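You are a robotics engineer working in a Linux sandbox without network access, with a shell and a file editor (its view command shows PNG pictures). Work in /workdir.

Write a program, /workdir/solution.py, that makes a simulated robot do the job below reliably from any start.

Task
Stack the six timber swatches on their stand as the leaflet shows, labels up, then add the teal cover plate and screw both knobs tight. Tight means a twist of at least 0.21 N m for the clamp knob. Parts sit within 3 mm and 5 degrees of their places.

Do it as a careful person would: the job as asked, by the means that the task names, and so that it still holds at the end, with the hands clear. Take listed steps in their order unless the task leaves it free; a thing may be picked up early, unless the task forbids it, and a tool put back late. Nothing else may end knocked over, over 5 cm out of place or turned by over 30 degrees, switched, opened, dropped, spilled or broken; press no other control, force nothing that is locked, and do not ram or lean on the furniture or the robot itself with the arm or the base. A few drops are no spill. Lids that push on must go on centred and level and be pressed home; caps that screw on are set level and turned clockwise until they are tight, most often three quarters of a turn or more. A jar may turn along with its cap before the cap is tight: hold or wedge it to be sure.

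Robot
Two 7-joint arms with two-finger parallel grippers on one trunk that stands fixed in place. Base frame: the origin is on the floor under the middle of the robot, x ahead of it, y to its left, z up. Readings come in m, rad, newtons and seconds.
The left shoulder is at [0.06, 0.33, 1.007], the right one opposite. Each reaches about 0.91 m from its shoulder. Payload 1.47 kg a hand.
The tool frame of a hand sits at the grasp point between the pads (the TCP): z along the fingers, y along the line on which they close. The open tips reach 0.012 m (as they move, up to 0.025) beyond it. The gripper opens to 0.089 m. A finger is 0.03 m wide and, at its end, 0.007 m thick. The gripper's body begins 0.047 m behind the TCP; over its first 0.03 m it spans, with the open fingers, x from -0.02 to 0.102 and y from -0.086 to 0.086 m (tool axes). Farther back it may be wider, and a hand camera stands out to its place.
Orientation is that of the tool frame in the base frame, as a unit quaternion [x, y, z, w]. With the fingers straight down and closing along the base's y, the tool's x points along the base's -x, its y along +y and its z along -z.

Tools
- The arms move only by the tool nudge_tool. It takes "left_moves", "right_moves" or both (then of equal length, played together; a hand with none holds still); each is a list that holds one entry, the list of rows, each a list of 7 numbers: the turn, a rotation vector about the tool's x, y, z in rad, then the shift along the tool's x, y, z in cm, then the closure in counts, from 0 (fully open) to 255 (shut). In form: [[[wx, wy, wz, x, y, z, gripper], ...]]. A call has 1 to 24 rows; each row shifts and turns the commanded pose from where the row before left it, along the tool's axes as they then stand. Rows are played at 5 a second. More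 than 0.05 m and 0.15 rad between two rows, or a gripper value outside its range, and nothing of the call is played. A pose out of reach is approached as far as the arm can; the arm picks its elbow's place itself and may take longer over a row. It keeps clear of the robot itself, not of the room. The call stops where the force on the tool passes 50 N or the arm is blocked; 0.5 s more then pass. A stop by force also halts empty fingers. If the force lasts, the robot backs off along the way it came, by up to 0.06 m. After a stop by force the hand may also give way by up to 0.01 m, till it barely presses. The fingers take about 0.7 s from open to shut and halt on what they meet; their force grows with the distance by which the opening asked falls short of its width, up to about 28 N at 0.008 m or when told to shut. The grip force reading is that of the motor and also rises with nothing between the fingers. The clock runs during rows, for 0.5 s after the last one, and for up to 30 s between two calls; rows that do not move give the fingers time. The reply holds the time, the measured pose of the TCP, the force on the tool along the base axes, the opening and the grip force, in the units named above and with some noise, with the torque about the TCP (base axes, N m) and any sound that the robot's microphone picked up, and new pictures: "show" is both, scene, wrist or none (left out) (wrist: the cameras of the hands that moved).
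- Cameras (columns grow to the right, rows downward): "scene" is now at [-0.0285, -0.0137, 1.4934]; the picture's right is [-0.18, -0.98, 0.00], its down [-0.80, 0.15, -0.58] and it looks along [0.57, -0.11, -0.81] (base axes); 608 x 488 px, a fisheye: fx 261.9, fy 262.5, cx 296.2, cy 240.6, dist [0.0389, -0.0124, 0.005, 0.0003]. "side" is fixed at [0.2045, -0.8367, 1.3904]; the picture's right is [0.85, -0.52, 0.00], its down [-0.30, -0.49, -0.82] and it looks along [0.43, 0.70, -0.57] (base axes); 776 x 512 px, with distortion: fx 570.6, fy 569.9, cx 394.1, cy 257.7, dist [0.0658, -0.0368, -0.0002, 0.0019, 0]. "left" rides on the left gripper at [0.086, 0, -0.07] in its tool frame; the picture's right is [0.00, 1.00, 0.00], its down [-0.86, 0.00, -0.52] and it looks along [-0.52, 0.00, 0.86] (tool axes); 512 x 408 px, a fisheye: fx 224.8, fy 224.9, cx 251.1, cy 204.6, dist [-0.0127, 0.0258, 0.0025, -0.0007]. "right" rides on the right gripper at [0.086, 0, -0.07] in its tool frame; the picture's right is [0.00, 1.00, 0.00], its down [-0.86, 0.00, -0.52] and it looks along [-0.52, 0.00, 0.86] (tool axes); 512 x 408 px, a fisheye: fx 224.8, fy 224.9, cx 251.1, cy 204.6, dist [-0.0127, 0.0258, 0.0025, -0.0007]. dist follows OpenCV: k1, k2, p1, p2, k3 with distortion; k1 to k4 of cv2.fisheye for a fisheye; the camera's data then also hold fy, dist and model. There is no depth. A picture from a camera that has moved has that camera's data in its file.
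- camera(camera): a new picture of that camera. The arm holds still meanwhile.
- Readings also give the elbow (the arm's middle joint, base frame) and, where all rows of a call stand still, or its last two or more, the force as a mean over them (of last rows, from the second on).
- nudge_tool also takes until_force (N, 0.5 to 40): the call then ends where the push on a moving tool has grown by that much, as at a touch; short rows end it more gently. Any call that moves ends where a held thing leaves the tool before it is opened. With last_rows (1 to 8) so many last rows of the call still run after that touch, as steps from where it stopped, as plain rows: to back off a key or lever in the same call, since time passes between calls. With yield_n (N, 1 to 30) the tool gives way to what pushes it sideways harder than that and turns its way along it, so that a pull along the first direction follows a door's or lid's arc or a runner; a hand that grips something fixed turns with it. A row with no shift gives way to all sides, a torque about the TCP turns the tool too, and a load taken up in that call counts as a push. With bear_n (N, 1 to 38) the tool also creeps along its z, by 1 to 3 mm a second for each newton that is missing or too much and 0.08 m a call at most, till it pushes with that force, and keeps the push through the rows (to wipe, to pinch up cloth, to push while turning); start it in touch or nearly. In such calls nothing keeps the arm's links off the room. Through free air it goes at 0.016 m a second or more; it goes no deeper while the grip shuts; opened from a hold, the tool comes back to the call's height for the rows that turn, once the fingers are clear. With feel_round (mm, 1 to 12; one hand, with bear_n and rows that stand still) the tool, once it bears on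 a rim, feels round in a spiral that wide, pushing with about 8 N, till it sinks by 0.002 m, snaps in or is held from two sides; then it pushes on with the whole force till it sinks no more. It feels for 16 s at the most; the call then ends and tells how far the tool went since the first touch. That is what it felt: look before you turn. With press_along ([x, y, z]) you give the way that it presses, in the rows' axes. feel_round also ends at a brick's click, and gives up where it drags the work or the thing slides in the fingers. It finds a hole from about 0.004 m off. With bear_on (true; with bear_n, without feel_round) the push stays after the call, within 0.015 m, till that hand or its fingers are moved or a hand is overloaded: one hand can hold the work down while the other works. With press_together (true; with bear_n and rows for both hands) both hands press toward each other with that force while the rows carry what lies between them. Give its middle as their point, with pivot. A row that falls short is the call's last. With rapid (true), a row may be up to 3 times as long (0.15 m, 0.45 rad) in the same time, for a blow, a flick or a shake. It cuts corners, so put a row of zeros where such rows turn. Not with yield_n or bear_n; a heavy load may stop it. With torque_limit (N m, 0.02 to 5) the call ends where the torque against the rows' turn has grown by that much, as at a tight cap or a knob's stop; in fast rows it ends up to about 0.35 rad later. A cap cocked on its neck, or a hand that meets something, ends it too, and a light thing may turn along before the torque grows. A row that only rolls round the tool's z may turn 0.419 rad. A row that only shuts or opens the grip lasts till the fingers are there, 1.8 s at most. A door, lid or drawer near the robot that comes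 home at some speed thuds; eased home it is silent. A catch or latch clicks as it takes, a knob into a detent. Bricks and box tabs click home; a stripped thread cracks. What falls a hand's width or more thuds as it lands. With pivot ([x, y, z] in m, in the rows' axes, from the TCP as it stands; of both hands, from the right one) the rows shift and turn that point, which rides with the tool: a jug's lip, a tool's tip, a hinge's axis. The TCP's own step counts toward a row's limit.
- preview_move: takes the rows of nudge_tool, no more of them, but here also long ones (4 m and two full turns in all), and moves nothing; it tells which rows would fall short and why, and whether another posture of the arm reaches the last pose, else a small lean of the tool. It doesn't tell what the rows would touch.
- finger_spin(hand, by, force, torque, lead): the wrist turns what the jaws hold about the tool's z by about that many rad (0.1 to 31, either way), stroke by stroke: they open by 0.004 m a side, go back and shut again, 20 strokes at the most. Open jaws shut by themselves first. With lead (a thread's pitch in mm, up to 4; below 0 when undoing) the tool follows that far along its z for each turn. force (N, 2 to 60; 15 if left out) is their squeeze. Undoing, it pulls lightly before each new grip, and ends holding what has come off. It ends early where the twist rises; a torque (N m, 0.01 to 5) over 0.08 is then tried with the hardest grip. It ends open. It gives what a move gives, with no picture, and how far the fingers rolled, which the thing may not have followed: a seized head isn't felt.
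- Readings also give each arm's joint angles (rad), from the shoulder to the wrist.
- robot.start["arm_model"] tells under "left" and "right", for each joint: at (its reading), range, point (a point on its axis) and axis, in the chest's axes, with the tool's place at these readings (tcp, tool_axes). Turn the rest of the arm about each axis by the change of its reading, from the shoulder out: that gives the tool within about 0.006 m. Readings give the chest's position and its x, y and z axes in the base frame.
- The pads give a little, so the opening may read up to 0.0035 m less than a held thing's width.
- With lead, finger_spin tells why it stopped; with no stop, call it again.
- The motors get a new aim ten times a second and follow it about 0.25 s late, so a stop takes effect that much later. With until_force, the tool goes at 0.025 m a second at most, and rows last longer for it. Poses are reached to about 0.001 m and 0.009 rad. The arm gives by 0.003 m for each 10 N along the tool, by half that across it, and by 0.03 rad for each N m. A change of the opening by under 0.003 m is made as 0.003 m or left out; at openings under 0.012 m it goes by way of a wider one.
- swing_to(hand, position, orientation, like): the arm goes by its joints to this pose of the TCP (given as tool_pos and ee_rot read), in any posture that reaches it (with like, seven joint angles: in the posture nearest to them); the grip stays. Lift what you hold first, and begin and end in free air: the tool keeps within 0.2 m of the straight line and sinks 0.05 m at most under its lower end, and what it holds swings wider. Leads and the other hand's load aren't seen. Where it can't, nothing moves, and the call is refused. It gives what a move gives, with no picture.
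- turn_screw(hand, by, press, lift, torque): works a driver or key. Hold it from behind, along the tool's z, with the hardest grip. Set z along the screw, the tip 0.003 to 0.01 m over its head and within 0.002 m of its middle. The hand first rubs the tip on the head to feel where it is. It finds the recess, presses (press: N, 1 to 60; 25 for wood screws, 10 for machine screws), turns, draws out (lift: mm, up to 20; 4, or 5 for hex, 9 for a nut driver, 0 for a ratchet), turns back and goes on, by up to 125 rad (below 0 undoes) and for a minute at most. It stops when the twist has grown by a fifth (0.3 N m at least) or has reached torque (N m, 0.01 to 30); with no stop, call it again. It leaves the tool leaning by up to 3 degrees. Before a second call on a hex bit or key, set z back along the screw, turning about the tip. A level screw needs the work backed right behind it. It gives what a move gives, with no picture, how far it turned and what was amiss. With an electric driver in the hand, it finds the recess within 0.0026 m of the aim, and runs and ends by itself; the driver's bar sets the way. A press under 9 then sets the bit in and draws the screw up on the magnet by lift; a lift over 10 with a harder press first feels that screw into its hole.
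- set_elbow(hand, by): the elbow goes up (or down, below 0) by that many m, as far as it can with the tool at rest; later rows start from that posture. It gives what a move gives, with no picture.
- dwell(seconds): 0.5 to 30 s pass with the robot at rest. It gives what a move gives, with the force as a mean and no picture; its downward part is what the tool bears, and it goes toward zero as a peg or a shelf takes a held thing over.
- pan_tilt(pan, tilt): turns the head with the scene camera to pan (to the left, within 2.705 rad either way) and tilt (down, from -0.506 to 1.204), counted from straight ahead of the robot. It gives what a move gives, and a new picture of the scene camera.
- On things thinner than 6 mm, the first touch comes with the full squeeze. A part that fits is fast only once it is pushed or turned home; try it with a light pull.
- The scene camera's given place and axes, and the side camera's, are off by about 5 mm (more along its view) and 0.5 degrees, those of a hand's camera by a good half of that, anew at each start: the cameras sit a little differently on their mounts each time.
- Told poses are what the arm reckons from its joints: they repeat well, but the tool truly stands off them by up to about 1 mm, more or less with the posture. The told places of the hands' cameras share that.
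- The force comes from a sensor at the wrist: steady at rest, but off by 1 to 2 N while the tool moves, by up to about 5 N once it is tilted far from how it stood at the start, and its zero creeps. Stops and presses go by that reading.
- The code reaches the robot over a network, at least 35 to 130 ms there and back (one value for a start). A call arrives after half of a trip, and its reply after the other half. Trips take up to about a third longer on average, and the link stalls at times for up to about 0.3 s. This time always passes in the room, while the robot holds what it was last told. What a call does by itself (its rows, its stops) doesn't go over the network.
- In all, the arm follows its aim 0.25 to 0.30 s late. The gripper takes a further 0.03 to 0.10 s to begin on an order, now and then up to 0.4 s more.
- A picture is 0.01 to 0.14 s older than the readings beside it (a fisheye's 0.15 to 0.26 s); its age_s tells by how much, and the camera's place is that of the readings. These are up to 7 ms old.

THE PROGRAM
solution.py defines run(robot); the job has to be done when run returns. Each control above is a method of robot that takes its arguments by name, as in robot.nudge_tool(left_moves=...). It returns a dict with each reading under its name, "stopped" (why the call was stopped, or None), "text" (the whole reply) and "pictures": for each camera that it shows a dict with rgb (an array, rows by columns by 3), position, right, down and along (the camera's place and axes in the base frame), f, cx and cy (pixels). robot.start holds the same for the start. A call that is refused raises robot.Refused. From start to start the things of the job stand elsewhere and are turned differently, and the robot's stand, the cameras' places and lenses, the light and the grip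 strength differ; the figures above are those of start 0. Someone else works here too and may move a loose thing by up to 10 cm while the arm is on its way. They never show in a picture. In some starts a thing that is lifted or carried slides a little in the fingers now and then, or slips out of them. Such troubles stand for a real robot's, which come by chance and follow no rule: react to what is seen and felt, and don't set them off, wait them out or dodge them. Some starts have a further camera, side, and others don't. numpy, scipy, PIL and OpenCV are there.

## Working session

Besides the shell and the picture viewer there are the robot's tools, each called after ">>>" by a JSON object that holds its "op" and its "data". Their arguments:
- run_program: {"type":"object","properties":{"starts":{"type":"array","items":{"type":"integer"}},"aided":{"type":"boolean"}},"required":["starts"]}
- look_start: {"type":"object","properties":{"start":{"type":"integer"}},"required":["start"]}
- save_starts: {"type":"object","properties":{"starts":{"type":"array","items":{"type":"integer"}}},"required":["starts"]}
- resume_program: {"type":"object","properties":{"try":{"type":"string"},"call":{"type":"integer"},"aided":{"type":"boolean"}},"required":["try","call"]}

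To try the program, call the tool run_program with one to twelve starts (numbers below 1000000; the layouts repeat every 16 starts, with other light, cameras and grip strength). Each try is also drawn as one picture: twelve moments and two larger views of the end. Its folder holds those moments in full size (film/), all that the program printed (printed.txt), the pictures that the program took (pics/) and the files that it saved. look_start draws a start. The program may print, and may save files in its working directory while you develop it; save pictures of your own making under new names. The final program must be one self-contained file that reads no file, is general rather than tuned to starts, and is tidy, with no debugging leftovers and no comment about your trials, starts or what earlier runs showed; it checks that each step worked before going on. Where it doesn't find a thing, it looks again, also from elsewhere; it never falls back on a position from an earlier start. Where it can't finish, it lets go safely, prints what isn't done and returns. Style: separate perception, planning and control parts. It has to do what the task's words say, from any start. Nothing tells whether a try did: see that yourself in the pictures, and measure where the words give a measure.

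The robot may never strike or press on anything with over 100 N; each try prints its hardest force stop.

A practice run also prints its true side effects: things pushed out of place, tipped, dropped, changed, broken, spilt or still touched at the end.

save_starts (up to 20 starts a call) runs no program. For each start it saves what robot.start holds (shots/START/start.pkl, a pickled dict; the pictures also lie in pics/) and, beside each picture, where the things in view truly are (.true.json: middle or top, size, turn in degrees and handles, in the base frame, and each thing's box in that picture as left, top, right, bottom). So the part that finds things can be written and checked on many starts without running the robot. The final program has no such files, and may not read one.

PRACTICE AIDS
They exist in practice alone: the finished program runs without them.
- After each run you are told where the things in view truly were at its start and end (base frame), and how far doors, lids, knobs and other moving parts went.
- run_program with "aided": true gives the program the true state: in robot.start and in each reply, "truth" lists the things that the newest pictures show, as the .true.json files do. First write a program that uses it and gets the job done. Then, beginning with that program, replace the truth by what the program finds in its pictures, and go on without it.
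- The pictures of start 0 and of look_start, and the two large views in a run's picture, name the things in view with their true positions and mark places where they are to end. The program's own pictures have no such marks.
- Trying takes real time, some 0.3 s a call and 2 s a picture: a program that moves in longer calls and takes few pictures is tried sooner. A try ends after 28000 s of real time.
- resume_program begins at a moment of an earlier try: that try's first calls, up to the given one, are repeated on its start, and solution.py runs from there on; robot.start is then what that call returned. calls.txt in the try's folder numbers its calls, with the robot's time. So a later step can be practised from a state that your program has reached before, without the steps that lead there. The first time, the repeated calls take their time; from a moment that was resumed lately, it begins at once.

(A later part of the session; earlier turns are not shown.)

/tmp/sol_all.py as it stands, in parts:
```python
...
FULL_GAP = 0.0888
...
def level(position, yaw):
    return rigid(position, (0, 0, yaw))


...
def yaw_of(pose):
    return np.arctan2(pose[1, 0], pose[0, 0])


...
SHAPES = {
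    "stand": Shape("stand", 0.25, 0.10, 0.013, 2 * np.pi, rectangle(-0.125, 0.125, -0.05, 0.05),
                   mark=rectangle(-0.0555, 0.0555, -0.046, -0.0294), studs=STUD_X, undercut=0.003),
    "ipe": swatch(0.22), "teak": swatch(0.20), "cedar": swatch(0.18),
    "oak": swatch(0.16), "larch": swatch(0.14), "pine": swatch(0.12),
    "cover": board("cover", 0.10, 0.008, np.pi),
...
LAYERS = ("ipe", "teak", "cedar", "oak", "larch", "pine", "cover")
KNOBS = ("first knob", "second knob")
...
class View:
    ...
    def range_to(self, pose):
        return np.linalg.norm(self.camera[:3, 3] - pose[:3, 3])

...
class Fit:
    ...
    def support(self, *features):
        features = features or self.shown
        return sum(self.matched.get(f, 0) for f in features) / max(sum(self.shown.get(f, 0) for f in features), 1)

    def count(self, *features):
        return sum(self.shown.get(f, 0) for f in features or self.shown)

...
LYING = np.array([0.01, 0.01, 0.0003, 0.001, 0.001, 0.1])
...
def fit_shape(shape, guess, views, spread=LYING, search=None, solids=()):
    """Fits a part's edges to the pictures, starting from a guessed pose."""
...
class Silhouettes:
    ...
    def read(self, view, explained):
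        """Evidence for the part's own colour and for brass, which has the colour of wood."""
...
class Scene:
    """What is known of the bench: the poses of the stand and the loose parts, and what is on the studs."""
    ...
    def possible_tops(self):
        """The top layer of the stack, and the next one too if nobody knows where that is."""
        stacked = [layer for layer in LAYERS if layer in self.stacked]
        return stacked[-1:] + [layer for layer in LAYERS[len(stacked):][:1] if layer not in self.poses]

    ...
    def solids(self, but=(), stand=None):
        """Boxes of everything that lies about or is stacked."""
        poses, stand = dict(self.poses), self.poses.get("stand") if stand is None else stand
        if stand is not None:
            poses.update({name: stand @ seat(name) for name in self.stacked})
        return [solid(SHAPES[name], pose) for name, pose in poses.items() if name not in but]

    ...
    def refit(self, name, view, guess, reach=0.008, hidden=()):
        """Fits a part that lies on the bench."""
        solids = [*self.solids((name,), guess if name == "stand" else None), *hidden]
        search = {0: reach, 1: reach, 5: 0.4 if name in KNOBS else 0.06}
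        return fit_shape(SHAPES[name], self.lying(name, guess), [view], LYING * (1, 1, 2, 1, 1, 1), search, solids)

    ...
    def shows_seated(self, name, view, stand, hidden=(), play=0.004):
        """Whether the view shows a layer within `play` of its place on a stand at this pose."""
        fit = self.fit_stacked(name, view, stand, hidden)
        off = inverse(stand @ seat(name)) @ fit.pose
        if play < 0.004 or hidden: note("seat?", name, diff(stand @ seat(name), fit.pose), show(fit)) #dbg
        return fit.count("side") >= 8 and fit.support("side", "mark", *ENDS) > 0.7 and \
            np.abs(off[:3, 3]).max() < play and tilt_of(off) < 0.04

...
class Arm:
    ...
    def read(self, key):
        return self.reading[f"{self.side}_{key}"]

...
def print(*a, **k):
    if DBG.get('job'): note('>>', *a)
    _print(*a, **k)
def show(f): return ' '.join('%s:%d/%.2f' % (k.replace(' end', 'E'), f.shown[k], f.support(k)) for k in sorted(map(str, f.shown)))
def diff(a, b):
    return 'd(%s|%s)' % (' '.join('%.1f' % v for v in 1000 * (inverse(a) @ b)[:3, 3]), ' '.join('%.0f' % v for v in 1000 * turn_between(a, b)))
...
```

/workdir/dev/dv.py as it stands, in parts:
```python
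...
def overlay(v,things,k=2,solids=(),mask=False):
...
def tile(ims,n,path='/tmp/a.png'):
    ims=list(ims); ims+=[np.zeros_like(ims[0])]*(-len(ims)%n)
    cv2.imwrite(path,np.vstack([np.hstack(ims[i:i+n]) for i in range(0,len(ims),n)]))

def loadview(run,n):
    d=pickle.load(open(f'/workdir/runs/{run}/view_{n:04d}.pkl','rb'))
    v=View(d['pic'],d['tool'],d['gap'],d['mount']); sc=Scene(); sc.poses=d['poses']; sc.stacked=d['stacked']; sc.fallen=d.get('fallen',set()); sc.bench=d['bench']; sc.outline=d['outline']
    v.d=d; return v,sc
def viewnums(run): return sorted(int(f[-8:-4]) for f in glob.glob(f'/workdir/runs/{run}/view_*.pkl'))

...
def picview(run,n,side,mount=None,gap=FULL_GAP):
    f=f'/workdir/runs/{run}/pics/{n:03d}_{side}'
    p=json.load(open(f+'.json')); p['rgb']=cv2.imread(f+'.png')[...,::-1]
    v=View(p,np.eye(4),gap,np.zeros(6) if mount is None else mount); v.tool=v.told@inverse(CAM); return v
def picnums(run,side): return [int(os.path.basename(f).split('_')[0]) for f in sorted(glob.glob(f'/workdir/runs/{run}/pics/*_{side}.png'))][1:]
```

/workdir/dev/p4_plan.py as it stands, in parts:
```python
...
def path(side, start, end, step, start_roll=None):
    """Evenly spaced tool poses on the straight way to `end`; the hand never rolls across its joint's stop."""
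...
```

>>> {"op": "run_program", "data": {"starts": [400,401,402,403,404,405,406,407,408,409,410,411]}}

```text
start 400: the program ran to its end; ended at 1191 s after 520 calls; force stops 0; side effects: none; picture: runs/031_start400/film.png
truly, at the start (base frame, m): swatch stand middle [0.74, -0.137, 0.793], turned -88.0 degrees; ipe swatch middle [0.718, -0.402, 0.746], turned 5.0 degrees; teak swatch middle [0.738, 0.084, 0.746], turned -5.0 degrees; cedar swatch middle [0.716, -0.503, 0.746], turned -16.0 degrees; oak swatch middle [0.678, 0.28, 0.746], turned 19.0 degrees; larch swatch middle [0.773, 0.178, 0.746], turned -6.0 degrees; pine swatch middle [0.698, -0.314, 0.746], turned -2.0 degrees; cover plate middle [0.622, -0.04, 0.744], turned -91.0 degrees; clamp knob middle [0.629, -0.156, 0.748], turned -95.0 degrees; clamp knob middle [0.6, -0.235, 0.748], turned -107.0 degrees
truly, at the end (base frame, m): swatch stand middle [0.733, -0.127, 0.793], turned -87.0 degrees; ipe swatch middle [0.733, -0.125, 0.759], turned -87.0 degrees; teak swatch middle [0.732, -0.116, 0.771], turned -87.0 degrees; cedar swatch middle [0.732, -0.105, 0.783], turned -87.0 degrees; oak swatch middle [0.732, -0.096, 0.795], turned -87.0 degrees; larch swatch middle [0.73, -0.086, 0.807], turned -87.0 degrees; pine swatch middle [0.73, -0.075, 0.819], turned -88.0 degrees; cover plate middle [0.729, -0.066, 0.829], turned 93.0 degrees; clamp knob middle [0.729, -0.037, 0.841], turned 14.0 degrees; clamp knob middle [0.731, -0.093, 0.841], turned 63.0 degrees
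Setback: the fingers missed the cover.
The first knob took a twist of 0.29 N m.
The second knob took a twist of 0.28 N m.
The stack is built and both knobs are tight.

start 401: the program ran to its end; ended at 1285 s after 567 calls; force stops 0; side effects: none; picture: runs/031_start401/film.png
truly, at the start (base frame, m): swatch stand middle [0.734, -0.115, 0.793], turned -88.0 degrees; ipe swatch middle [0.761, -0.41, 0.746], turned 1.0 degrees; teak swatch middle [0.647, 0.1, 0.746], turned 2.0 degrees; cedar swatch middle [0.741, -0.507, 0.746], turned -6.0 degrees; oak swatch middle [0.658, 0.287, 0.746], turned -8.0 degrees; larch swatch middle [0.777, 0.182, 0.746], turned -3.0 degrees; pine swatch middle [0.643, -0.305, 0.746], turned 4.0 degrees; cover plate middle [0.583, -0.053, 0.744], turned -86.0 degrees; clamp knob middle [0.619, -0.139, 0.748], turned -99.0 degrees; clamp knob middle [0.64, -0.211, 0.748], turned -65.0 degrees
truly, at the end (base frame, m): swatch stand middle [0.727, -0.111, 0.793], turned -90.0 degrees; ipe swatch middle [0.728, -0.109, 0.759], turned -90.0 degrees; teak swatch middle [0.727, -0.099, 0.771], turned -90.0 degrees; cedar swatch middle [0.728, -0.089, 0.783], turned -90.0 degrees; oak swatch middle [0.728, -0.079, 0.795], turned -90.0 degrees; larch swatch middle [0.727, -0.069, 0.807], turned -90.0 degrees; pine swatch middle [0.728, -0.059, 0.819], turned -90.0 degrees; cover plate middle [0.727, -0.05, 0.829], turned 90.0 degrees; clamp knob middle [0.727, -0.021, 0.841], turned 119.0 degrees; clamp knob middle [0.727, -0.077, 0.841], turned 153.0 degrees
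The first knob took a twist of 0.29 N m.
The second knob took a twist of 0.29 N m.
The stack is built and both knobs are tight.

start 402: the program ran to its end; ended at 1369 s after 624 calls; force stops 0; side effects: none; picture: runs/031_start402/film.png
truly, at the start (base frame, m): swatch stand middle [0.776, -0.113, 0.793], turned -75.0 degrees; ipe swatch middle [0.753, -0.405, 0.746], turned -2.0 degrees; teak swatch middle [0.666, 0.093, 0.746], turned 5.0 degrees; cedar swatch middle [0.649, -0.518, 0.746], turned 6.0 degrees; oak swatch middle [0.752, 0.295, 0.746], turned -26.0 degrees; larch swatch middle [0.741, 0.183, 0.746], turned 7.0 degrees; pine swatch middle [0.678, -0.313, 0.746], turned 7.0 degrees; cover plate middle [0.581, -0.054, 0.744], turned -91.0 degrees; clamp knob middle [0.647, -0.153, 0.748], turned -78.0 degrees; clamp knob middle [0.61, -0.235, 0.748], turned -92.0 degrees
truly, at the end (base frame, m): swatch stand middle [0.761, -0.086, 0.793], turned -74.0 degrees; ipe swatch middle [0.761, -0.085, 0.759], turned -74.0 degrees; teak swatch middle [0.758, -0.075, 0.771], turned -74.0 degrees; cedar swatch middle [0.755, -0.066, 0.783], turned -74.0 degrees; oak swatch middle [0.752, -0.056, 0.795], turned -74.0 degrees; larch swatch middle [0.749, -0.047, 0.807], turned -74.0 degrees; pine swatch middle [0.746, -0.036, 0.818], turned -74.0 degrees; cover plate middle [0.744, -0.027, 0.828], turned 106.0 degrees; clamp knob middle [0.736, 0.0, 0.841], turned -178.0 degrees; clamp knob middle [0.752, -0.053, 0.841], turned 88.0 degrees
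Setback: the fingers missed the cover.
Setback: the cover slipped out of the fingers.
Setback: the cover slipped out of the fingers.
Setback: the larch slipped out of the fingers.
The first knob took a twist of 0.28 N m.
The second knob took a twist of 0.31 N m.
The stack is built and both knobs are tight.

start 403: the program ran to its end; ended at 1283 s after 559 calls; force stops 0; side effects: none; picture: runs/031_start403/film.png
truly, at the start (base frame, m): swatch stand middle [0.751, -0.092, 0.793], turned -92.0 degrees; ipe swatch middle [0.753, -0.4, 0.746], turned -1.0 degrees; teak swatch middle [0.718, 0.084, 0.746], turned -2.0 degrees; cedar swatch middle [0.742, -0.528, 0.746], turned 1.0 degrees; oak swatch middle [0.635, 0.283, 0.746], turned 23.0 degrees; larch swatch middle [0.73, 0.18, 0.746], turned -7.0 degrees; pine swatch middle [0.73, -0.29, 0.746], turned 29.0 degrees; cover plate middle [0.611, -0.016, 0.744], turned -78.0 degrees; clamp knob middle [0.652, -0.162, 0.748], turned -58.0 degrees; clamp knob middle [0.549, -0.114, 0.748], turned -99.0 degrees
truly, at the end (base frame, m): swatch stand middle [0.745, -0.101, 0.793], turned -93.0 degrees; ipe swatch middle [0.746, -0.099, 0.759], turned -93.0 degrees; teak swatch middle [0.745, -0.088, 0.771], turned -94.0 degrees; cedar swatch middle [0.745, -0.079, 0.783], turned -94.0 degrees; oak swatch middle [0.746, -0.068, 0.795], turned -94.0 degrees; larch swatch middle [0.747, -0.058, 0.807], turned -94.0 degrees; pine swatch middle [0.748, -0.049, 0.819], turned -94.0 degrees; cover plate middle [0.749, -0.04, 0.829], turned 87.0 degrees; clamp knob middle [0.75, -0.011, 0.841], turned 150.0 degrees; clamp knob middle [0.747, -0.067, 0.841], turned 7.0 degrees
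The first knob took a twist of 0.28 N m.
The second knob took a twist of 0.29 N m.
The stack is built and both knobs are tight.

start 404: the program ran to its end; ended at 1322 s after 591 calls; force stops 0; side effects: none; picture: runs/031_start404/film.png
truly, at the start (base frame, m): swatch stand middle [0.772, -0.126, 0.793], turned -110.0 degrees; ipe swatch middle [0.768, -0.408, 0.746], turned 1.0 degrees; teak swatch middle [0.71, 0.081, 0.746], turned 11.0 degrees; cedar swatch middle [0.713, -0.526, 0.746], turned -17.0 degrees; oak swatch middle [0.698, 0.296, 0.746], turned 8.0 degrees; larch swatch middle [0.68, 0.197, 0.746], turned 6.0 degrees; pine swatch middle [0.661, -0.31, 0.746], turned -9.0 degrees; cover plate middle [0.631, -0.048, 0.744], turned -95.0 degrees; clamp knob middle [0.63, -0.148, 0.748], turned -86.0 degrees; clamp knob middle [0.642, -0.221, 0.748], turned -118.0 degrees
truly, at the end (base frame, m): swatch stand middle [0.757, -0.141, 0.793], turned -110.0 degrees; ipe swatch middle [0.758, -0.138, 0.759], turned -110.0 degrees; teak swatch middle [0.76, -0.13, 0.771], turned -110.0 degrees; cedar swatch middle [0.764, -0.12, 0.783], turned -110.0 degrees; oak swatch middle [0.768, -0.111, 0.795], turned -110.0 degrees; larch swatch middle [0.771, -0.102, 0.807], turned -109.0 degrees; pine swatch middle [0.774, -0.091, 0.819], turned -110.0 degrees; cover plate middle [0.778, -0.083, 0.829], turned -109.0 degrees; clamp knob middle [0.788, -0.056, 0.841], turned 176.0 degrees; clamp knob middle [0.768, -0.109, 0.841], turned 88.0 degrees
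Setback: the ipe slipped out of the fingers.
Setback: the ipe slipped out of the fingers.
The first knob took a twist of 0.28 N m.
The second knob took a twist of 0.30 N m.
The stack is built and both knobs are tight.

start 405: the program crashed; ended at 679 s after 387 calls; force stops 0; side effects: none; picture: runs/031_start405/film.png
truly, at the start (base frame, m): swatch stand middle [0.785, -0.134, 0.793], turned -104.0 degrees; ipe swatch middle [0.689, -0.385, 0.746], turned 2.0 degrees; teak swatch middle [0.716, 0.069, 0.746], turned 9.0 degrees; cedar swatch middle [0.724, -0.468, 0.746], turned -1.0 degrees; oak swatch middle [0.654, 0.279, 0.746], turned 11.0 degrees; larch swatch middle [0.749, 0.165, 0.746], turned 11.0 degrees; pine swatch middle [0.733, -0.31, 0.746], turned 1.0 degrees; cover plate middle [0.602, -0.057, 0.744], turned -94.0 degrees; clamp knob middle [0.672, -0.15, 0.748], turned -91.0 degrees; clamp knob middle [0.653, -0.212, 0.748], turned -112.0 degrees
truly, at the end (base frame, m): swatch stand middle [0.696, -0.132, 0.793], turned -86.0 degrees; ipe swatch middle [0.696, -0.13, 0.759], turned -86.0 degrees; teak swatch middle [0.695, -0.12, 0.771], turned -86.0 degrees; cedar swatch middle [0.694, -0.11, 0.783], turned -85.0 degrees; oak swatch middle [0.694, -0.101, 0.795], turned -85.0 degrees; larch swatch middle [0.692, -0.091, 0.807], turned -86.0 degrees; pine swatch middle [0.693, -0.081, 0.819], turned -86.0 degrees; cover plate middle [0.691, -0.071, 0.829], turned -86.0 degrees; clamp knob middle [0.571, -0.175, 0.779], turned -86.0 degrees; clamp knob middle [0.598, -0.275, 0.748], turned -111.0 degrees; swatch stack leaflet middle [0.975, -0.089, 0.873], turned -90.0 degrees
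Setback: the cover slipped out of the fingers.
Setback: the oak slipped out of the fingers.
Traceback (most recent call last):
  File "solution.py", line 2038, in run
    stage()
    ~~~~~^^
  File "solution.py", line 1540, in work
    self.next_step()
    ~~~~~~~~~~~~~~^^
  File "solution.py", line 1566, in next_step
    self.stack()
    ~~~~~~~~~~^^
  File "solution.py", line 1885, in stack
    aside = -(0.075 + load.shape.width / 2) * scene.poses["stand"][:3, 1]
                                              ~~~~~~~~~~~^^^^^^^^^
KeyError: 'stand'

start 406: the program ran to its end; ended at 1308 s after 555 calls; force stops 0; side effects: none; picture: runs/031_start406/film.png
truly, at the start (base frame, m): swatch stand middle [0.765, -0.106, 0.793], turned -81.0 degrees; ipe swatch middle [0.712, -0.395, 0.746], turned 5.0 degrees; teak swatch middle [0.652, 0.094, 0.746], turned 2.0 degrees; cedar swatch middle [0.747, -0.519, 0.746], turned 12.0 degrees; oak swatch middle [0.728, 0.28, 0.746], turned 12.0 degrees; larch swatch middle [0.654, 0.183, 0.746], turned -3.0 degrees; pine swatch middle [0.661, -0.302, 0.746], turned 9.0 degrees; cover plate middle [0.62, -0.013, 0.744], turned -82.0 degrees; clamp knob middle [0.604, -0.161, 0.748], turned -102.0 degrees; clamp knob middle [0.651, -0.228, 0.748], turned -97.0 degrees
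truly, at the end (base frame, m): swatch stand middle [0.752, -0.086, 0.793], turned -81.0 degrees; ipe swatch middle [0.752, -0.085, 0.759], turned -81.0 degrees; teak swatch middle [0.751, -0.075, 0.771], turned -81.0 degrees; cedar swatch middle [0.749, -0.065, 0.783], turned -80.0 degrees; oak swatch middle [0.748, -0.055, 0.795], turned -81.0 degrees; larch swatch middle [0.746, -0.045, 0.807], turned -81.0 degrees; pine swatch middle [0.744, -0.034, 0.819], turned -81.0 degrees; cover plate middle [0.743, -0.026, 0.829], turned 99.0 degrees; clamp knob middle [0.747, -0.053, 0.841], turned 152.0 degrees; clamp knob middle [0.738, 0.002, 0.841], turned 114.0 degrees
Setback: the right hand was stopped on its way.
The first knob took a twist of 0.30 N m.
The second knob took a twist of 0.30 N m.
The stack is built and both knobs are tight.

start 407: the program ran to its end; ended at 1259 s after 562 calls; force stops 0; side effects: none; picture: runs/031_start407/film.png
truly, at the start (base frame, m): swatch stand middle [0.759, -0.101, 0.793], turned -82.0 degrees; ipe swatch middle [0.718, -0.406, 0.746], turned -1.0 degrees; teak swatch middle [0.714, 0.08, 0.746], turned 2.0 degrees; cedar swatch middle [0.706, -0.517, 0.746], turned -9.0 degrees; oak swatch middle [0.678, 0.266, 0.746], turned 9.0 degrees; larch swatch middle [0.679, 0.181, 0.746], turned 4.0 degrees; pine swatch middle [0.673, -0.314, 0.746], turned -1.0 degrees; cover plate middle [0.6, -0.041, 0.744], turned -115.0 degrees; clamp knob middle [0.62, -0.174, 0.748], turned -93.0 degrees; clamp knob middle [0.56, -0.157, 0.748], turned -118.0 degrees
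truly, at the end (base frame, m): swatch stand middle [0.751, -0.1, 0.793], turned -84.0 degrees; ipe swatch middle [0.751, -0.097, 0.759], turned -84.0 degrees; teak swatch middle [0.75, -0.088, 0.771], turned -84.0 degrees; cedar swatch middle [0.749, -0.078, 0.783], turned -84.0 degrees; oak swatch middle [0.748, -0.067, 0.795], turned -84.0 degrees; larch swatch middle [0.747, -0.058, 0.807], turned -84.0 degrees; pine swatch middle [0.746, -0.048, 0.819], turned -84.0 degrees; cover plate middle [0.745, -0.038, 0.829], turned 96.0 degrees; clamp knob middle [0.747, -0.066, 0.841], turned -168.0 degrees; clamp knob middle [0.742, -0.01, 0.841], turned 118.0 degrees
Setback: the fingers missed the teak.
Setback: the cedar slipped out of the fingers.
Setback: the larch slipped out of the fingers.
Setback: the larch slipped out of the fingers.
The first knob took a twist of 0.30 N m.
The second knob took a twist of 0.28 N m.
The stack is built and both knobs are tight.

start 408: the program ran to its end; ended at 1207 s after 521 calls; force stops 0; side effects: none; picture: runs/031_start408/film.png
truly, at the start (base frame, m): swatch stand middle [0.733, -0.104, 0.793], turned -90.0 degrees; ipe swatch middle [0.72, -0.383, 0.746], turned -1.0 degrees; teak swatch middle [0.67, 0.096, 0.746], turned -7.0 degrees; cedar swatch middle [0.633, -0.494, 0.746], turned -3.0 degrees; oak swatch middle [0.783, 0.277, 0.746], turned 8.0 degrees; larch swatch middle [0.729, 0.175, 0.746], turned -2.0 degrees; pine swatch middle [0.644, -0.295, 0.746], turned -1.0 degrees; cover plate middle [0.605, -0.045, 0.744], turned -83.0 degrees; clamp knob middle [0.604, -0.137, 0.748], turned -118.0 degrees; clamp knob middle [0.565, -0.201, 0.748], turned -99.0 degrees
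truly, at the end (base frame, m): swatch stand middle [0.729, -0.12, 0.793], turned -92.0 degrees; ipe swatch middle [0.729, -0.118, 0.759], turned -92.0 degrees; teak swatch middle [0.73, -0.108, 0.771], turned -92.0 degrees; cedar swatch middle [0.731, -0.097, 0.783], turned -92.0 degrees; oak swatch middle [0.73, -0.088, 0.795], turned -92.0 degrees; larch swatch middle [0.731, -0.078, 0.807], turned -92.0 degrees; pine swatch middle [0.732, -0.068, 0.819], turned -92.0 degrees; cover plate middle [0.732, -0.058, 0.829], turned 88.0 degrees; clamp knob middle [0.733, -0.03, 0.841], turned 17.0 degrees; clamp knob middle [0.731, -0.086, 0.841], turned 105.0 degrees
Setback: the fingers missed the cover.
The first knob took a twist of 0.29 N m.
The second knob took a twist of 0.30 N m.
The stack is built and both knobs are tight.

start 409: the program ran to its end; ended at 1219 s after 508 calls; force stops 0; side effects: none; picture: runs/031_start409/film.png
truly, at the start (base frame, m): swatch stand middle [0.748, -0.13, 0.793], turned -81.0 degrees; ipe swatch middle [0.723, -0.396, 0.746], turned -5.0 degrees; teak swatch middle [0.67, 0.093, 0.746], turned 8.0 degrees; cedar swatch middle [0.682, -0.508, 0.746], turned 17.0 degrees; oak swatch middle [0.769, 0.288, 0.746], turned 33.0 degrees; larch swatch middle [0.738, 0.18, 0.746], turned 0.0 degrees; pine swatch middle [0.739, -0.311, 0.746], turned -1.0 degrees; cover plate middle [0.59, -0.053, 0.744], turned -88.0 degrees; clamp knob middle [0.59, -0.16, 0.748], turned -112.0 degrees; clamp knob middle [0.622, -0.228, 0.748], turned -77.0 degrees
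truly, at the end (base frame, m): swatch stand middle [0.743, -0.127, 0.793], turned -83.0 degrees; ipe swatch middle [0.743, -0.125, 0.759], turned -82.0 degrees; teak swatch middle [0.741, -0.115, 0.771], turned -83.0 degrees; cedar swatch middle [0.74, -0.105, 0.783], turned -83.0 degrees; oak swatch middle [0.739, -0.096, 0.795], turned -83.0 degrees; larch swatch middle [0.738, -0.085, 0.807], turned -83.0 degrees; pine swatch middle [0.736, -0.076, 0.819], turned -83.0 degrees; cover plate middle [0.735, -0.066, 0.829], turned 97.0 degrees; clamp knob middle [0.731, -0.038, 0.841], turned 43.0 degrees; clamp knob middle [0.738, -0.093, 0.841], turned 165.0 degrees
The first knob took a twist of 0.29 N m.
The second knob took a twist of 0.30 N m.
The stack is built and both knobs are tight.

start 410: the program ran to its end; ended at 1441 s after 666 calls; force stops 0; side effects: none; picture: runs/031_start410/film.png
truly, at the start (base frame, m): swatch stand middle [0.735, -0.116, 0.793], turned -93.0 degrees; ipe swatch middle [0.675, -0.4, 0.746], turned -6.0 degrees; teak swatch middle [0.696, 0.076, 0.746], turned 4.0 degrees; cedar swatch middle [0.816, -0.518, 0.746], turned -16.0 degrees; oak swatch middle [0.698, 0.282, 0.746], turned -30.0 degrees; larch swatch middle [0.688, 0.158, 0.746], turned -2.0 degrees; pine swatch middle [0.641, -0.307, 0.746], turned 5.0 degrees; cover plate middle [0.59, -0.065, 0.744], turned -103.0 degrees; clamp knob middle [0.644, -0.153, 0.748], turned -103.0 degrees; clamp knob middle [0.571, -0.216, 0.748], turned -75.0 degrees
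truly, at the end (base frame, m): swatch stand middle [0.731, -0.12, 0.793], turned -97.0 degrees; ipe swatch middle [0.732, -0.119, 0.759], turned -97.0 degrees; teak swatch middle [0.732, -0.108, 0.771], turned -97.0 degrees; cedar swatch middle [0.734, -0.099, 0.783], turned -97.0 degrees; oak swatch middle [0.735, -0.089, 0.795], turned -97.0 degrees; larch swatch middle [0.736, -0.079, 0.807], turned -97.0 degrees; pine swatch middle [0.738, -0.069, 0.819], turned -97.0 degrees; cover plate middle [0.738, -0.059, 0.829], turned -97.0 degrees; clamp knob middle [0.735, -0.087, 0.841], turned 12.0 degrees; clamp knob middle [0.742, -0.031, 0.841], turned 70.0 degrees
Setback: the cover slipped out of the fingers.
Setback: the stand is not where it was.
Setback: the fingers missed the ipe.
Setback: the oak slipped out of the fingers.
Setback: the larch slipped out of the fingers.
Setback: the larch slipped out of the fingers.
Setback: the cover slipped out of the fingers.
The first knob took a twist of 0.28 N m.
The second knob took a twist of 0.29 N m.
The stack is built and both knobs are tight.

start 411: the program ran to its end; ended at 1310 s after 576 calls; force stops 0; side effects: none; picture: runs/031_start411/film.png
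truly, at the start (base frame, m): swatch stand middle [0.787, -0.126, 0.793], turned -88.0 degrees; ipe swatch middle [0.745, -0.395, 0.746], turned 1.0 degrees; teak swatch middle [0.722, 0.065, 0.746], turned 2.0 degrees; cedar swatch middle [0.709, -0.487, 0.746], turned 4.0 degrees; oak swatch middle [0.752, 0.282, 0.746], turned 19.0 degrees; larch swatch middle [0.666, 0.175, 0.746], turned 6.0 degrees; pine swatch middle [0.725, -0.315, 0.746], turned 3.0 degrees; cover plate middle [0.677, -0.062, 0.744], turned -84.0 degrees; clamp knob middle [0.604, -0.156, 0.748], turned -91.0 degrees; clamp knob middle [0.652, -0.231, 0.748], turned -62.0 degrees
truly, at the end (base frame, m): swatch stand middle [0.778, -0.112, 0.793], turned -89.0 degrees; ipe swatch middle [0.779, -0.11, 0.759], turned -89.0 degrees; teak swatch middle [0.778, -0.099, 0.771], turned -89.0 degrees; cedar swatch middle [0.778, -0.09, 0.783], turned -88.0 degrees; oak swatch middle [0.778, -0.081, 0.795], turned -88.0 degrees; larch swatch middle [0.777, -0.07, 0.807], turned -89.0 degrees; pine swatch middle [0.776, -0.061, 0.819], turned -89.0 degrees; cover plate middle [0.777, -0.051, 0.829], turned 91.0 degrees; clamp knob middle [0.777, -0.078, 0.841], turned -161.0 degrees; clamp knob middle [0.776, -0.022, 0.841], turned 158.0 degrees
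Setback: the cover slipped out of the fingers.
The first knob took a twist of 0.29 N m.
The second knob took a twist of 0.29 N m.
The stack is built and both knobs are tight.
```

```bash
cd /workdir; cat dev/dv.py; tail -14 runs/031_start405/calls.txt | cut -c1-260; ls runs/031_start405/pics | tail -12; grep -n -i -E "stop|reach|block" runs/031_start406/calls.txt | cut -c1-260 | head -40
```

```text
import pickle, json, glob, sys, os
src=''.join(open(f'/workdir/dev/{f}').read() for f in sorted(os.listdir('/workdir/dev')) if f[0]=='p' and f[1].isdigit() and f.endswith('.py'))
src+=open('/workdir/dev/dbg.py').read()
open('/tmp/sol_all.py','w').write(src)
exec(compile(src,'/tmp/sol_all.py','exec'))
np.set_printoptions(precision=4, suppress=True, linewidth=200)
def truth(i):
    th={}
    for f in glob.glob(f'/workdir/shots/{i%16}/pics/*.true.json'):
        for t in json.load(open(f))['things']: th[(t['name'],tuple(t['centre']))]=t
    out={}; k=0
    for key in sorted(th):
        t=th[key]; n=t['name'].split()[0]
        if n=='swatch': n='stand'
        if n=='clamp': n=KNOBS[k]; k+=1
        out[n]=level([*t['centre'][:2],.74+SHAPES[n].height],np.radians(t['yaw']))
    return out
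def load(run,side,mount=None):
    mount=np.zeros(6) if mount is None else mount
    vs=[]
    for l in pickle.load(open(f'/workdir/runs/{run}/log_{side}.pkl','rb')):
        T=np.eye(4); T[:3,3],T[:3,:3]=l['pose']
        v=View(l['pic'],T,l['reply'][side+'_finger_gap'],mount); v.tag=l['tag']; vs.append(v)
    return vs
def overlay(v,things,k=2,solids=(),mask=False):
    im=cv2.resize(v.rgb[...,::-1].astype(np.uint8),None,fx=k,fy=k,interpolation=cv2.INTER_CUBIC)
    for n,T in things.items():
        e=visible_edges(SHAPES[n],T,v,solids)
        for q in e.pixels(T): cv2.circle(im,tuple(np.round(((q+.5)*k-.5)*16).astype(int)),16,(0,0,255),-1,cv2.LINE_AA,4)
    if mask:
        a=np.stack(np.meshgrid(np.linspace(-1.3,1.3,130),np.linspace(-1,1,100)),-1).reshape(-1,2); r=np.linalg.norm(a,axis=1,keepdims=True)
        X=apply(v.camera,np.hstack([a/r*np.sin(r),np.cos(r)])*.3)
        for q in v.project(X[~v.sees(X,solids)]): cv2.circle(im,tuple(np.round(q*k).astype(int)),1,(0,255,0),-1)
    return im
def tile(ims,n,path='/tmp/a.png'):
    ims=list(ims); ims+=[np.zeros_like(ims[0])]*(-len(ims)%n)
    cv2.imwrite(path,np.vstack([np.hstack(ims[i:i+n]) for i in range(0,len(ims),n)]))

def loadview(run,n):
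    d=pickle.load(open(f'/workdir/runs/{run}/view_{n:04d}.pkl','rb'))
    v=View(d['pic'],d['tool'],d['gap'],d['mount']); sc=Scene(); sc.poses=d['poses']; sc.stacked=d['stacked']; sc.fallen=d.get('fallen',set()); sc.bench=d['bench']; sc.outline=d['outline']
    v.d=d; return v,sc
def viewnums(run): return sorted(int(f[-8:-4]) for f in glob.glob(f'/workdir/runs/{run}/view_*.pkl'))

CAM=np.eye(4); CAM[:3,0]=(0,1,0); CAM[:3,2]=unit(np.array([-0.5195,0,0.8545])); CAM[:3,1]=np.cross(CAM[:3,2],CAM[:3,0]); CAM[:3,3]=(0.086,0,-0.07)
def picview(run,n,side,mount=None,gap=FULL_GAP):
    f=f'/workdir/runs/{run}/pics/{n:03d}_{side}'
    p=json.load(open(f+'.json')); p['rgb']=cv2.imread(f+'.png')[...,::-1]
    v=View(p,np.eye(4),gap,np.zeros(6) if mount is None else mount); v.tool=v.told@inverse(CAM); return v
def picnums(run,side): return [int(os.path.basename(f).split('_')[0]) for f in sorted(glob.glob(f'/workdir/runs/{run}/pics/*_{side}.png'))][1:]
374 662.1 s nudge_tool
375 663.1 s nudge_tool
376 664.2 s nudge_tool
377 666.0 s nudge_tool
378 667.1 s nudge_tool
379 668.1 s nudge_tool
380 669.8 s nudge_tool
381 670.9 s nudge_tool
382 672.8 s nudge_tool
383 674.2 s nudge_tool
384 675.6 s nudge_tool
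385 676.9 s nudge_tool
386 677.9 s nudge_tool
387 679.2 s nudge_tool
406_right.json
406_right.png
408_right.json
408_right.png
420_right.json
420_right.png
423_right.json
423_right.png
425_right.json
425_right.png
430_right.json
430_right.png
```

```bash
cd /workdir/dev; cat > t37.py <<'E'
from dv import *
run='031_start405'
ns=picnums(run,'right')[-6:]
sc=Scene(); sc.poses['stand']=level((0.696,-0.132,0.753),np.radians(-86)); sc.stacked=list(LAYERS)
ims=[]
for n in ns:
    v=picview(run,n,'right',gap=0.0425 if n>420 else FULL_GAP)
    fit=sc.refit('stand',v,sc.poses['stand'],0.004)
    print(n,v.tool[:3,3],np.degrees(yaw_of(v.tool)),v.range_to(sc.poses['stand']),fit.count(),fit.support(),show(fit),diff(sc.poses['stand'],fit.pose))
    ims.append(overlay(v,{'stand':fit.pose},k=1.5,solids=sc.solids(('stand',))))
tile(ims[2:],2)
E
python t37.py
```

```text
406 [ 0.5907 -0.0769  0.88  ] -86.25011968794631 0.22185100856205273 21 0.4554040545508975 holeE:4/1.00 mark:6/0.22 side:3/0.07 stud:8/0.50 d(3.6 4.3 0.0|-0 0 -21)
408 [ 0.6904 -0.0705  0.8793] -86.30069664872971 0.19762494781782997 95 0.7265759919819079 mark:2/0.14 side:89/0.75 stud:4/0.39 d(2.4 0.5 -3.5|0 0 -1)
420 [ 0.6939 -0.1327  0.8875] -86.16484512889085 0.222108216867364 127 0.9850535955954725 holeE:1/1.00 labelE:20/1.00 mark:2/0.55 side:100/1.00 stud:4/0.75 d(-0.8 0.7 -3.6|0 0 -1)
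423 [ 0.5682 -0.1741  0.842 ] -62.76430280103448 0.21718920323073151 65 0.505129887507512 labelE:18/0.33 mark:16/0.62 side:23/0.58 stud:8/0.47 d(0.9 2.7 0.4|-0 -0 -39)
425 [ 0.5691 -0.1742  0.7903] -62.78168286283098 0.18247347752481727 109 0.7155963302752294 labelE:9/1.00 mark:28/0.21 side:72/0.88 d(0.5 -1.8 -1.3|-0 -0 0)
430 [ 0.5696 -0.1731  0.7621] -62.7776745831602 0.16637517843716948 92 0.6397985790086829 labelE:3/1.00 mark:27/0.52 side:62/0.68 d(-0.2 -2.0 -1.7|-0 -0 2)
```

View /tmp/a.png

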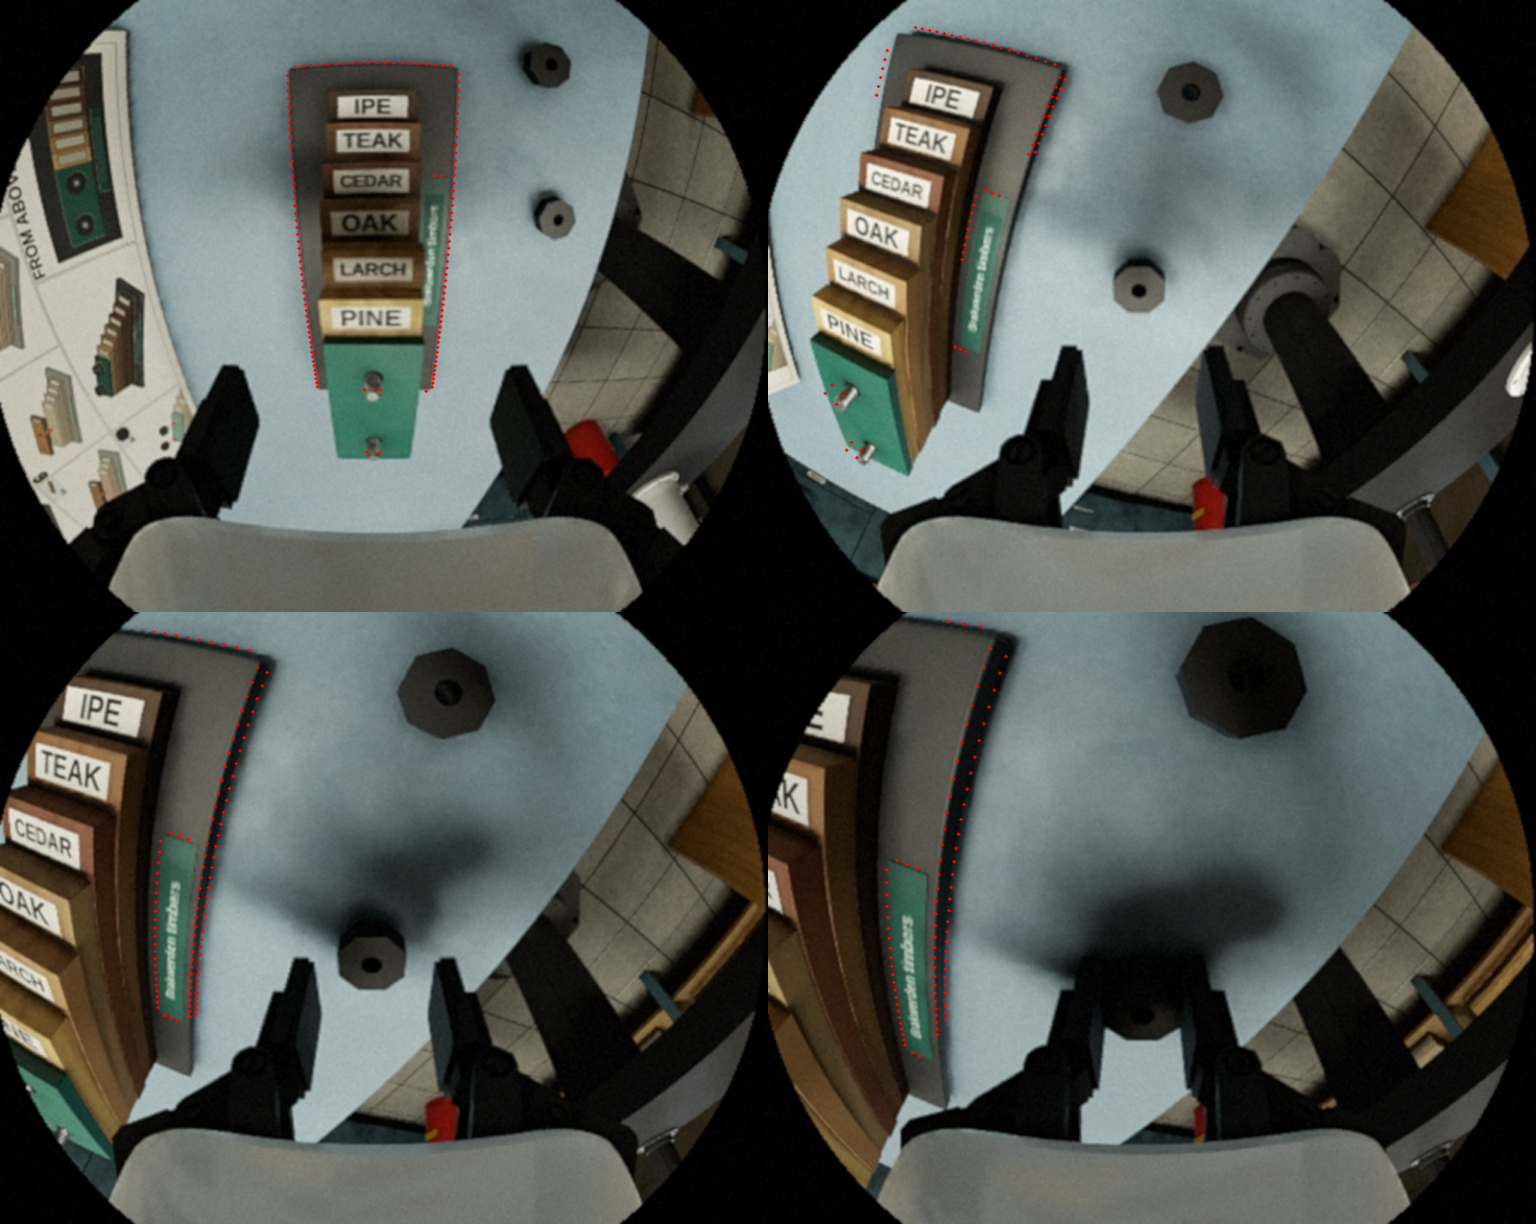

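```bash
cd /workdir/dev; cat dbg.py | sed -n 1,200p; nproc; cat > t38.py <<'E'
from dv import *
import re
from multiprocessing import Pool
def one(run):
    out=[]
    log=open(f'/workdir/runs/{run}/log.txt').read()
    used=sorted({int(m) for m in re.findall(r'^\[(\d+) \d+\] (?:un)?confirm',log,re.M)})
    nums=viewnums(run)
    for n in used:
        if n not in nums: continue
        v,sc=loadview(run,n)
        for name,pose in sc.poses.items():
            if name in sc.fallen or v.range_to(pose)>=0.35: continue
            a=sc.refit(name,v,pose,0.004)
            if a.count()<(24 if name in KNOBS else 50): continue
            b=fit_shape(SHAPES[name],pose,[v],LYING*(1,1,2,1,1,1),None,sc.solids((name,)))
            top=any(sc.shows_seated(t,v,pose) for t in sc.possible_tops()) if name=='stand' else None
            out.append((run,n,name,a.count(),a.support(),b.support(),top,len(sc.stacked)))
    return out
if __name__=='__main__':
    runs=[os.path.basename(r) for r in sorted(glob.glob('/workdir/runs/02[89]_*')+glob.glob('/workdir/runs/030_*'))]
    R=[x for o in Pool(4).map(one,runs) for x in o]
    print(len(R),sum(r[2]=='stand' for r in R))
    for r in R:
        if r[4]<0.66: print(r[0],r[1],r[2],r[3],'%.2f %.2f'%r[4:6],r[6],r[7])
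E
time python t38.py
```

```text
# ---- development helpers ----
import pickle, os, sys
np.set_printoptions(precision=4, suppress=True, linewidth=220)
DBG = dict(truth={}, n=0, time=0.0, calls=0, verbose=False)
def note(*a):
    line = ' '.join(['[%d %.0f]' % (DBG['calls'], DBG['time']), *[str(np.round(x, 4) if isinstance(x, (float, np.floating, np.ndarray)) else x) for x in a]])
    if DBG.get('job'):
        with open('log.txt', 'a') as f: f.write(line + '\n')
    elif not DBG.get('quiet'): _print(line)
_print = print
def print(*a, **k):
    if DBG.get('job'): note('>>', *a)
    _print(*a, **k)
def show(f): return ' '.join('%s:%d/%.2f' % (k.replace(' end', 'E'), f.shown[k], f.support(k)) for k in sorted(map(str, f.shown)))
def diff(a, b):
    return 'd(%s|%s)' % (' '.join('%.1f' % v for v in 1000 * (inverse(a) @ b)[:3, 3]), ' '.join('%.0f' % v for v in 1000 * turn_between(a, b)))
def truth_diff(name, pose):
    key = 'swatch stand' if name == 'stand' else 'clamp' if name in KNOBS else name
    c = [t for t in DBG['truth'].get('all', []) if t['name'].startswith(key)]
    if not c: return ''
    t = min(c, key=lambda t: np.linalg.norm(np.array(t['centre'][:2]) - pose[:2, 3]))
    return 'T(%.1f %.1f %.1f)' % (*(1000 * (pose[:2, 3] - t['centre'][:2])), np.degrees(wrap(yaw_of(pose) - np.radians(t['yaw']) + (np.pi / 8 if name in KNOBS else 0), min(np.pi, SHAPES[name].symmetry))))
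def trace_move(arm, target, options):
    if True:
        note('   ', arm.side[0], target[:3, 3], diff(target, arm.pose), 'F', arm.read('ft_force'), arm.read('ft_torque'), 'g', arm.gap, options or '', 'q', np.round(arm.read('joint angles'), 1).tolist(), (arm.reading['stopped'] or '')[:110])
        if not arm.reading['stopped'] and 'bear_n' not in options and ('out of reach' in arm.reading['text'] or np.linalg.norm((target - arm.pose)[:3, 3]) > .008 or np.linalg.norm(turn_between(target, arm.pose)) > .05):
            note('SHORT', ' | '.join(l for l in arm.reading['text'].splitlines() if not l.startswith(('left_', 'right_', 'chest', 'head', 'time'))), [k for k in arm.reading if not k.startswith(('left_', 'right_'))])
def keep_view(arm, view):
    if 'truth' in arm.reading: DBG['truth']['all'] = arm.reading['truth']
    job = DBG.get('job')
    if job is None: return
    with open('view_%04d.pkl' % DBG['calls'], 'wb') as f:
        pickle.dump(dict(pic=arm.reading['pictures'][arm.side], tool=view.tool, gap=view.gap, mount=arm.mount.copy(), side=arm.side, poses=dict(job.scene.poses), stacked=list(job.scene.stacked), fallen=set(job.scene.fallen),
                         load=job.load and (job.load.name, job.load.pose.copy()), bench=job.scene.bench, outline=job.scene.outline, truth=arm.reading.get('truth')), f)
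class Counting:
    def __init__(s, robot): s._r = robot; s.start = robot.start; s.Refused = robot.Refused
    def __getattr__(s, k):
        f = getattr(s._r, k)
        def call(*a, **kw):
            r = f(*a, **kw); DBG['calls'] += 1; DBG['time'] = r.get('time', DBG['time'])
            for key in r:
                if 'sound' in key or 'hear' in key: note('SOUND', r[key])
            return r
        return call
def checkpoint(job, tag):
    st = dict(scene=job.scene.__dict__, home=job.home, tight=job.tight, measured=job.measured, load=job.load and (job.load.name, job.load.pose, job.load.fallen), active=job.active and job.active.side,
              arms={s: (a.mount, a.opening) for s, a in job.arms.items()}, calls=DBG['calls'])
    pickle.dump(st, open('cp_%s.pkl' % tag.replace(' ', '_'), 'wb'))
def resume(job, robot):
    DBG['job'] = job; DBG['verbose'] = VERBOSE
    c = Counting(robot)
    for a in job.arms.values(): a.robot = c
    if RESUME:
        st = pickle.load(open(RESUME, 'rb')); job.scene.__dict__.update(st['scene']); job.home = st['home']; job.tight = st.get('tight', []); job.measured = st.get('measured'); job.load = st['load'] and Load(*st['load'])
        job.active = job.arms.get(st['active']); DBG['calls'] = st['calls']
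        for s, (m, o) in st['arms'].items(): job.arms[s].mount[:] = m; job.arms[s].opening = o
    return job

CHAOS = 0
def chaos(job, arm, target, studs=False):
    if not CHAOS or not job.load or np.allclose(target, arm.aim): return
    rng = DBG.setdefault('rng', np.random.default_rng(int(arm.robot.start['pictures']['scene']['rgb'].sum())))
    length = np.linalg.norm((target - arm.aim)[:3, 3])
    if DBG.get('drops', 0) >= 6 or rng.random() > CHAOS * (.7 if studs else min(1, .15 + length / .15)): return
    DBG['drops'] = DBG.get('drops', 0) + 1
    poses = path(arm.side, arm.aim, target, .003 if studs else .012)
    arm.play(list(poses[:rng.integers(len(poses)) + 1]))
    note('CHAOS', job.load.name, (arm.pose @ job.load.pose)[:3, 3], 'studs' if studs else '')
    arm.jaws(job.load.width + .02); arm.rise(.02); arm.jaws(0)
    job.check_load(arm)
2
2307 556
028_start1008 73 stand 196 0.51 0.40 False 0
028_start309 23 teak 63 0.63 1.00 None 0
028_start309 88 stand 196 0.29 0.16 False 0
028_start312 85 first knob 46 0.63 0.65 None 1
028_start312 254 pine 62 0.58 1.00 None 5
028_start313 51 stand 196 0.41 0.29 False 0
028_start315 51 stand 196 0.40 0.22 False 0
028_start316 68 stand 196 0.33 0.29 False 0
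028_start317 51 stand 196 0.32 0.09 False 0
028_start317 311 stand 86 0.51 0.73 False 6
028_start318 30 stand 196 0.34 0.21 False 0
028_start318 214 second knob 29 0.62 0.55 None 4
028_start318 260 stand 67 0.57 0.97 True 5
028_start319 80 stand 196 0.27 0.12 False 0
029_start1011 81 stand 196 0.36 0.27 False 0
029_start1012 85 stand 196 0.16 0.13 False 0
029_start1012 98 pine 55 0.55 1.00 None 0
029_start1012 121 stand 194 0.63 0.63 False 0
029_start1012 143 pine 55 0.56 1.00 None 1
029_start1012 207 pine 55 0.55 1.00 None 2
029_start1012 250 pine 55 0.55 1.00 None 3
029_start1012 301 pine 55 0.51 1.00 None 4
029_start1012 350 pine 53 0.56 1.00 None 5
029_start1013 102 stand 196 0.28 0.09 False 0
029_start1014 51 stand 196 0.29 0.29 False 0
029_start1014 95 first knob 46 0.59 0.56 None 1
029_start1015 61 stand 196 0.42 0.29 False 0
029_start1018 69 stand 196 0.34 0.26 False 0
029_start309 99 stand 196 0.21 0.11 False 0
029_start309 115 stand 137 0.66 0.66 False 0
029_start315 51 stand 196 0.35 0.19 False 0
030_start1006 279 stand 87 0.64 0.84 True 5
030_start1013 88 stand 196 0.27 0.10 False 0
030_start13 51 stand 196 0.32 0.11 False 0
030_start13 302 stand 59 0.59 0.58 False 6
030_start13 362 stand 108 0.59 0.96 True 6
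030_start309 106 stand 196 0.28 0.29 False 0
real	0m56.101s
user	1m45.367s
sys	0m2.513s
```

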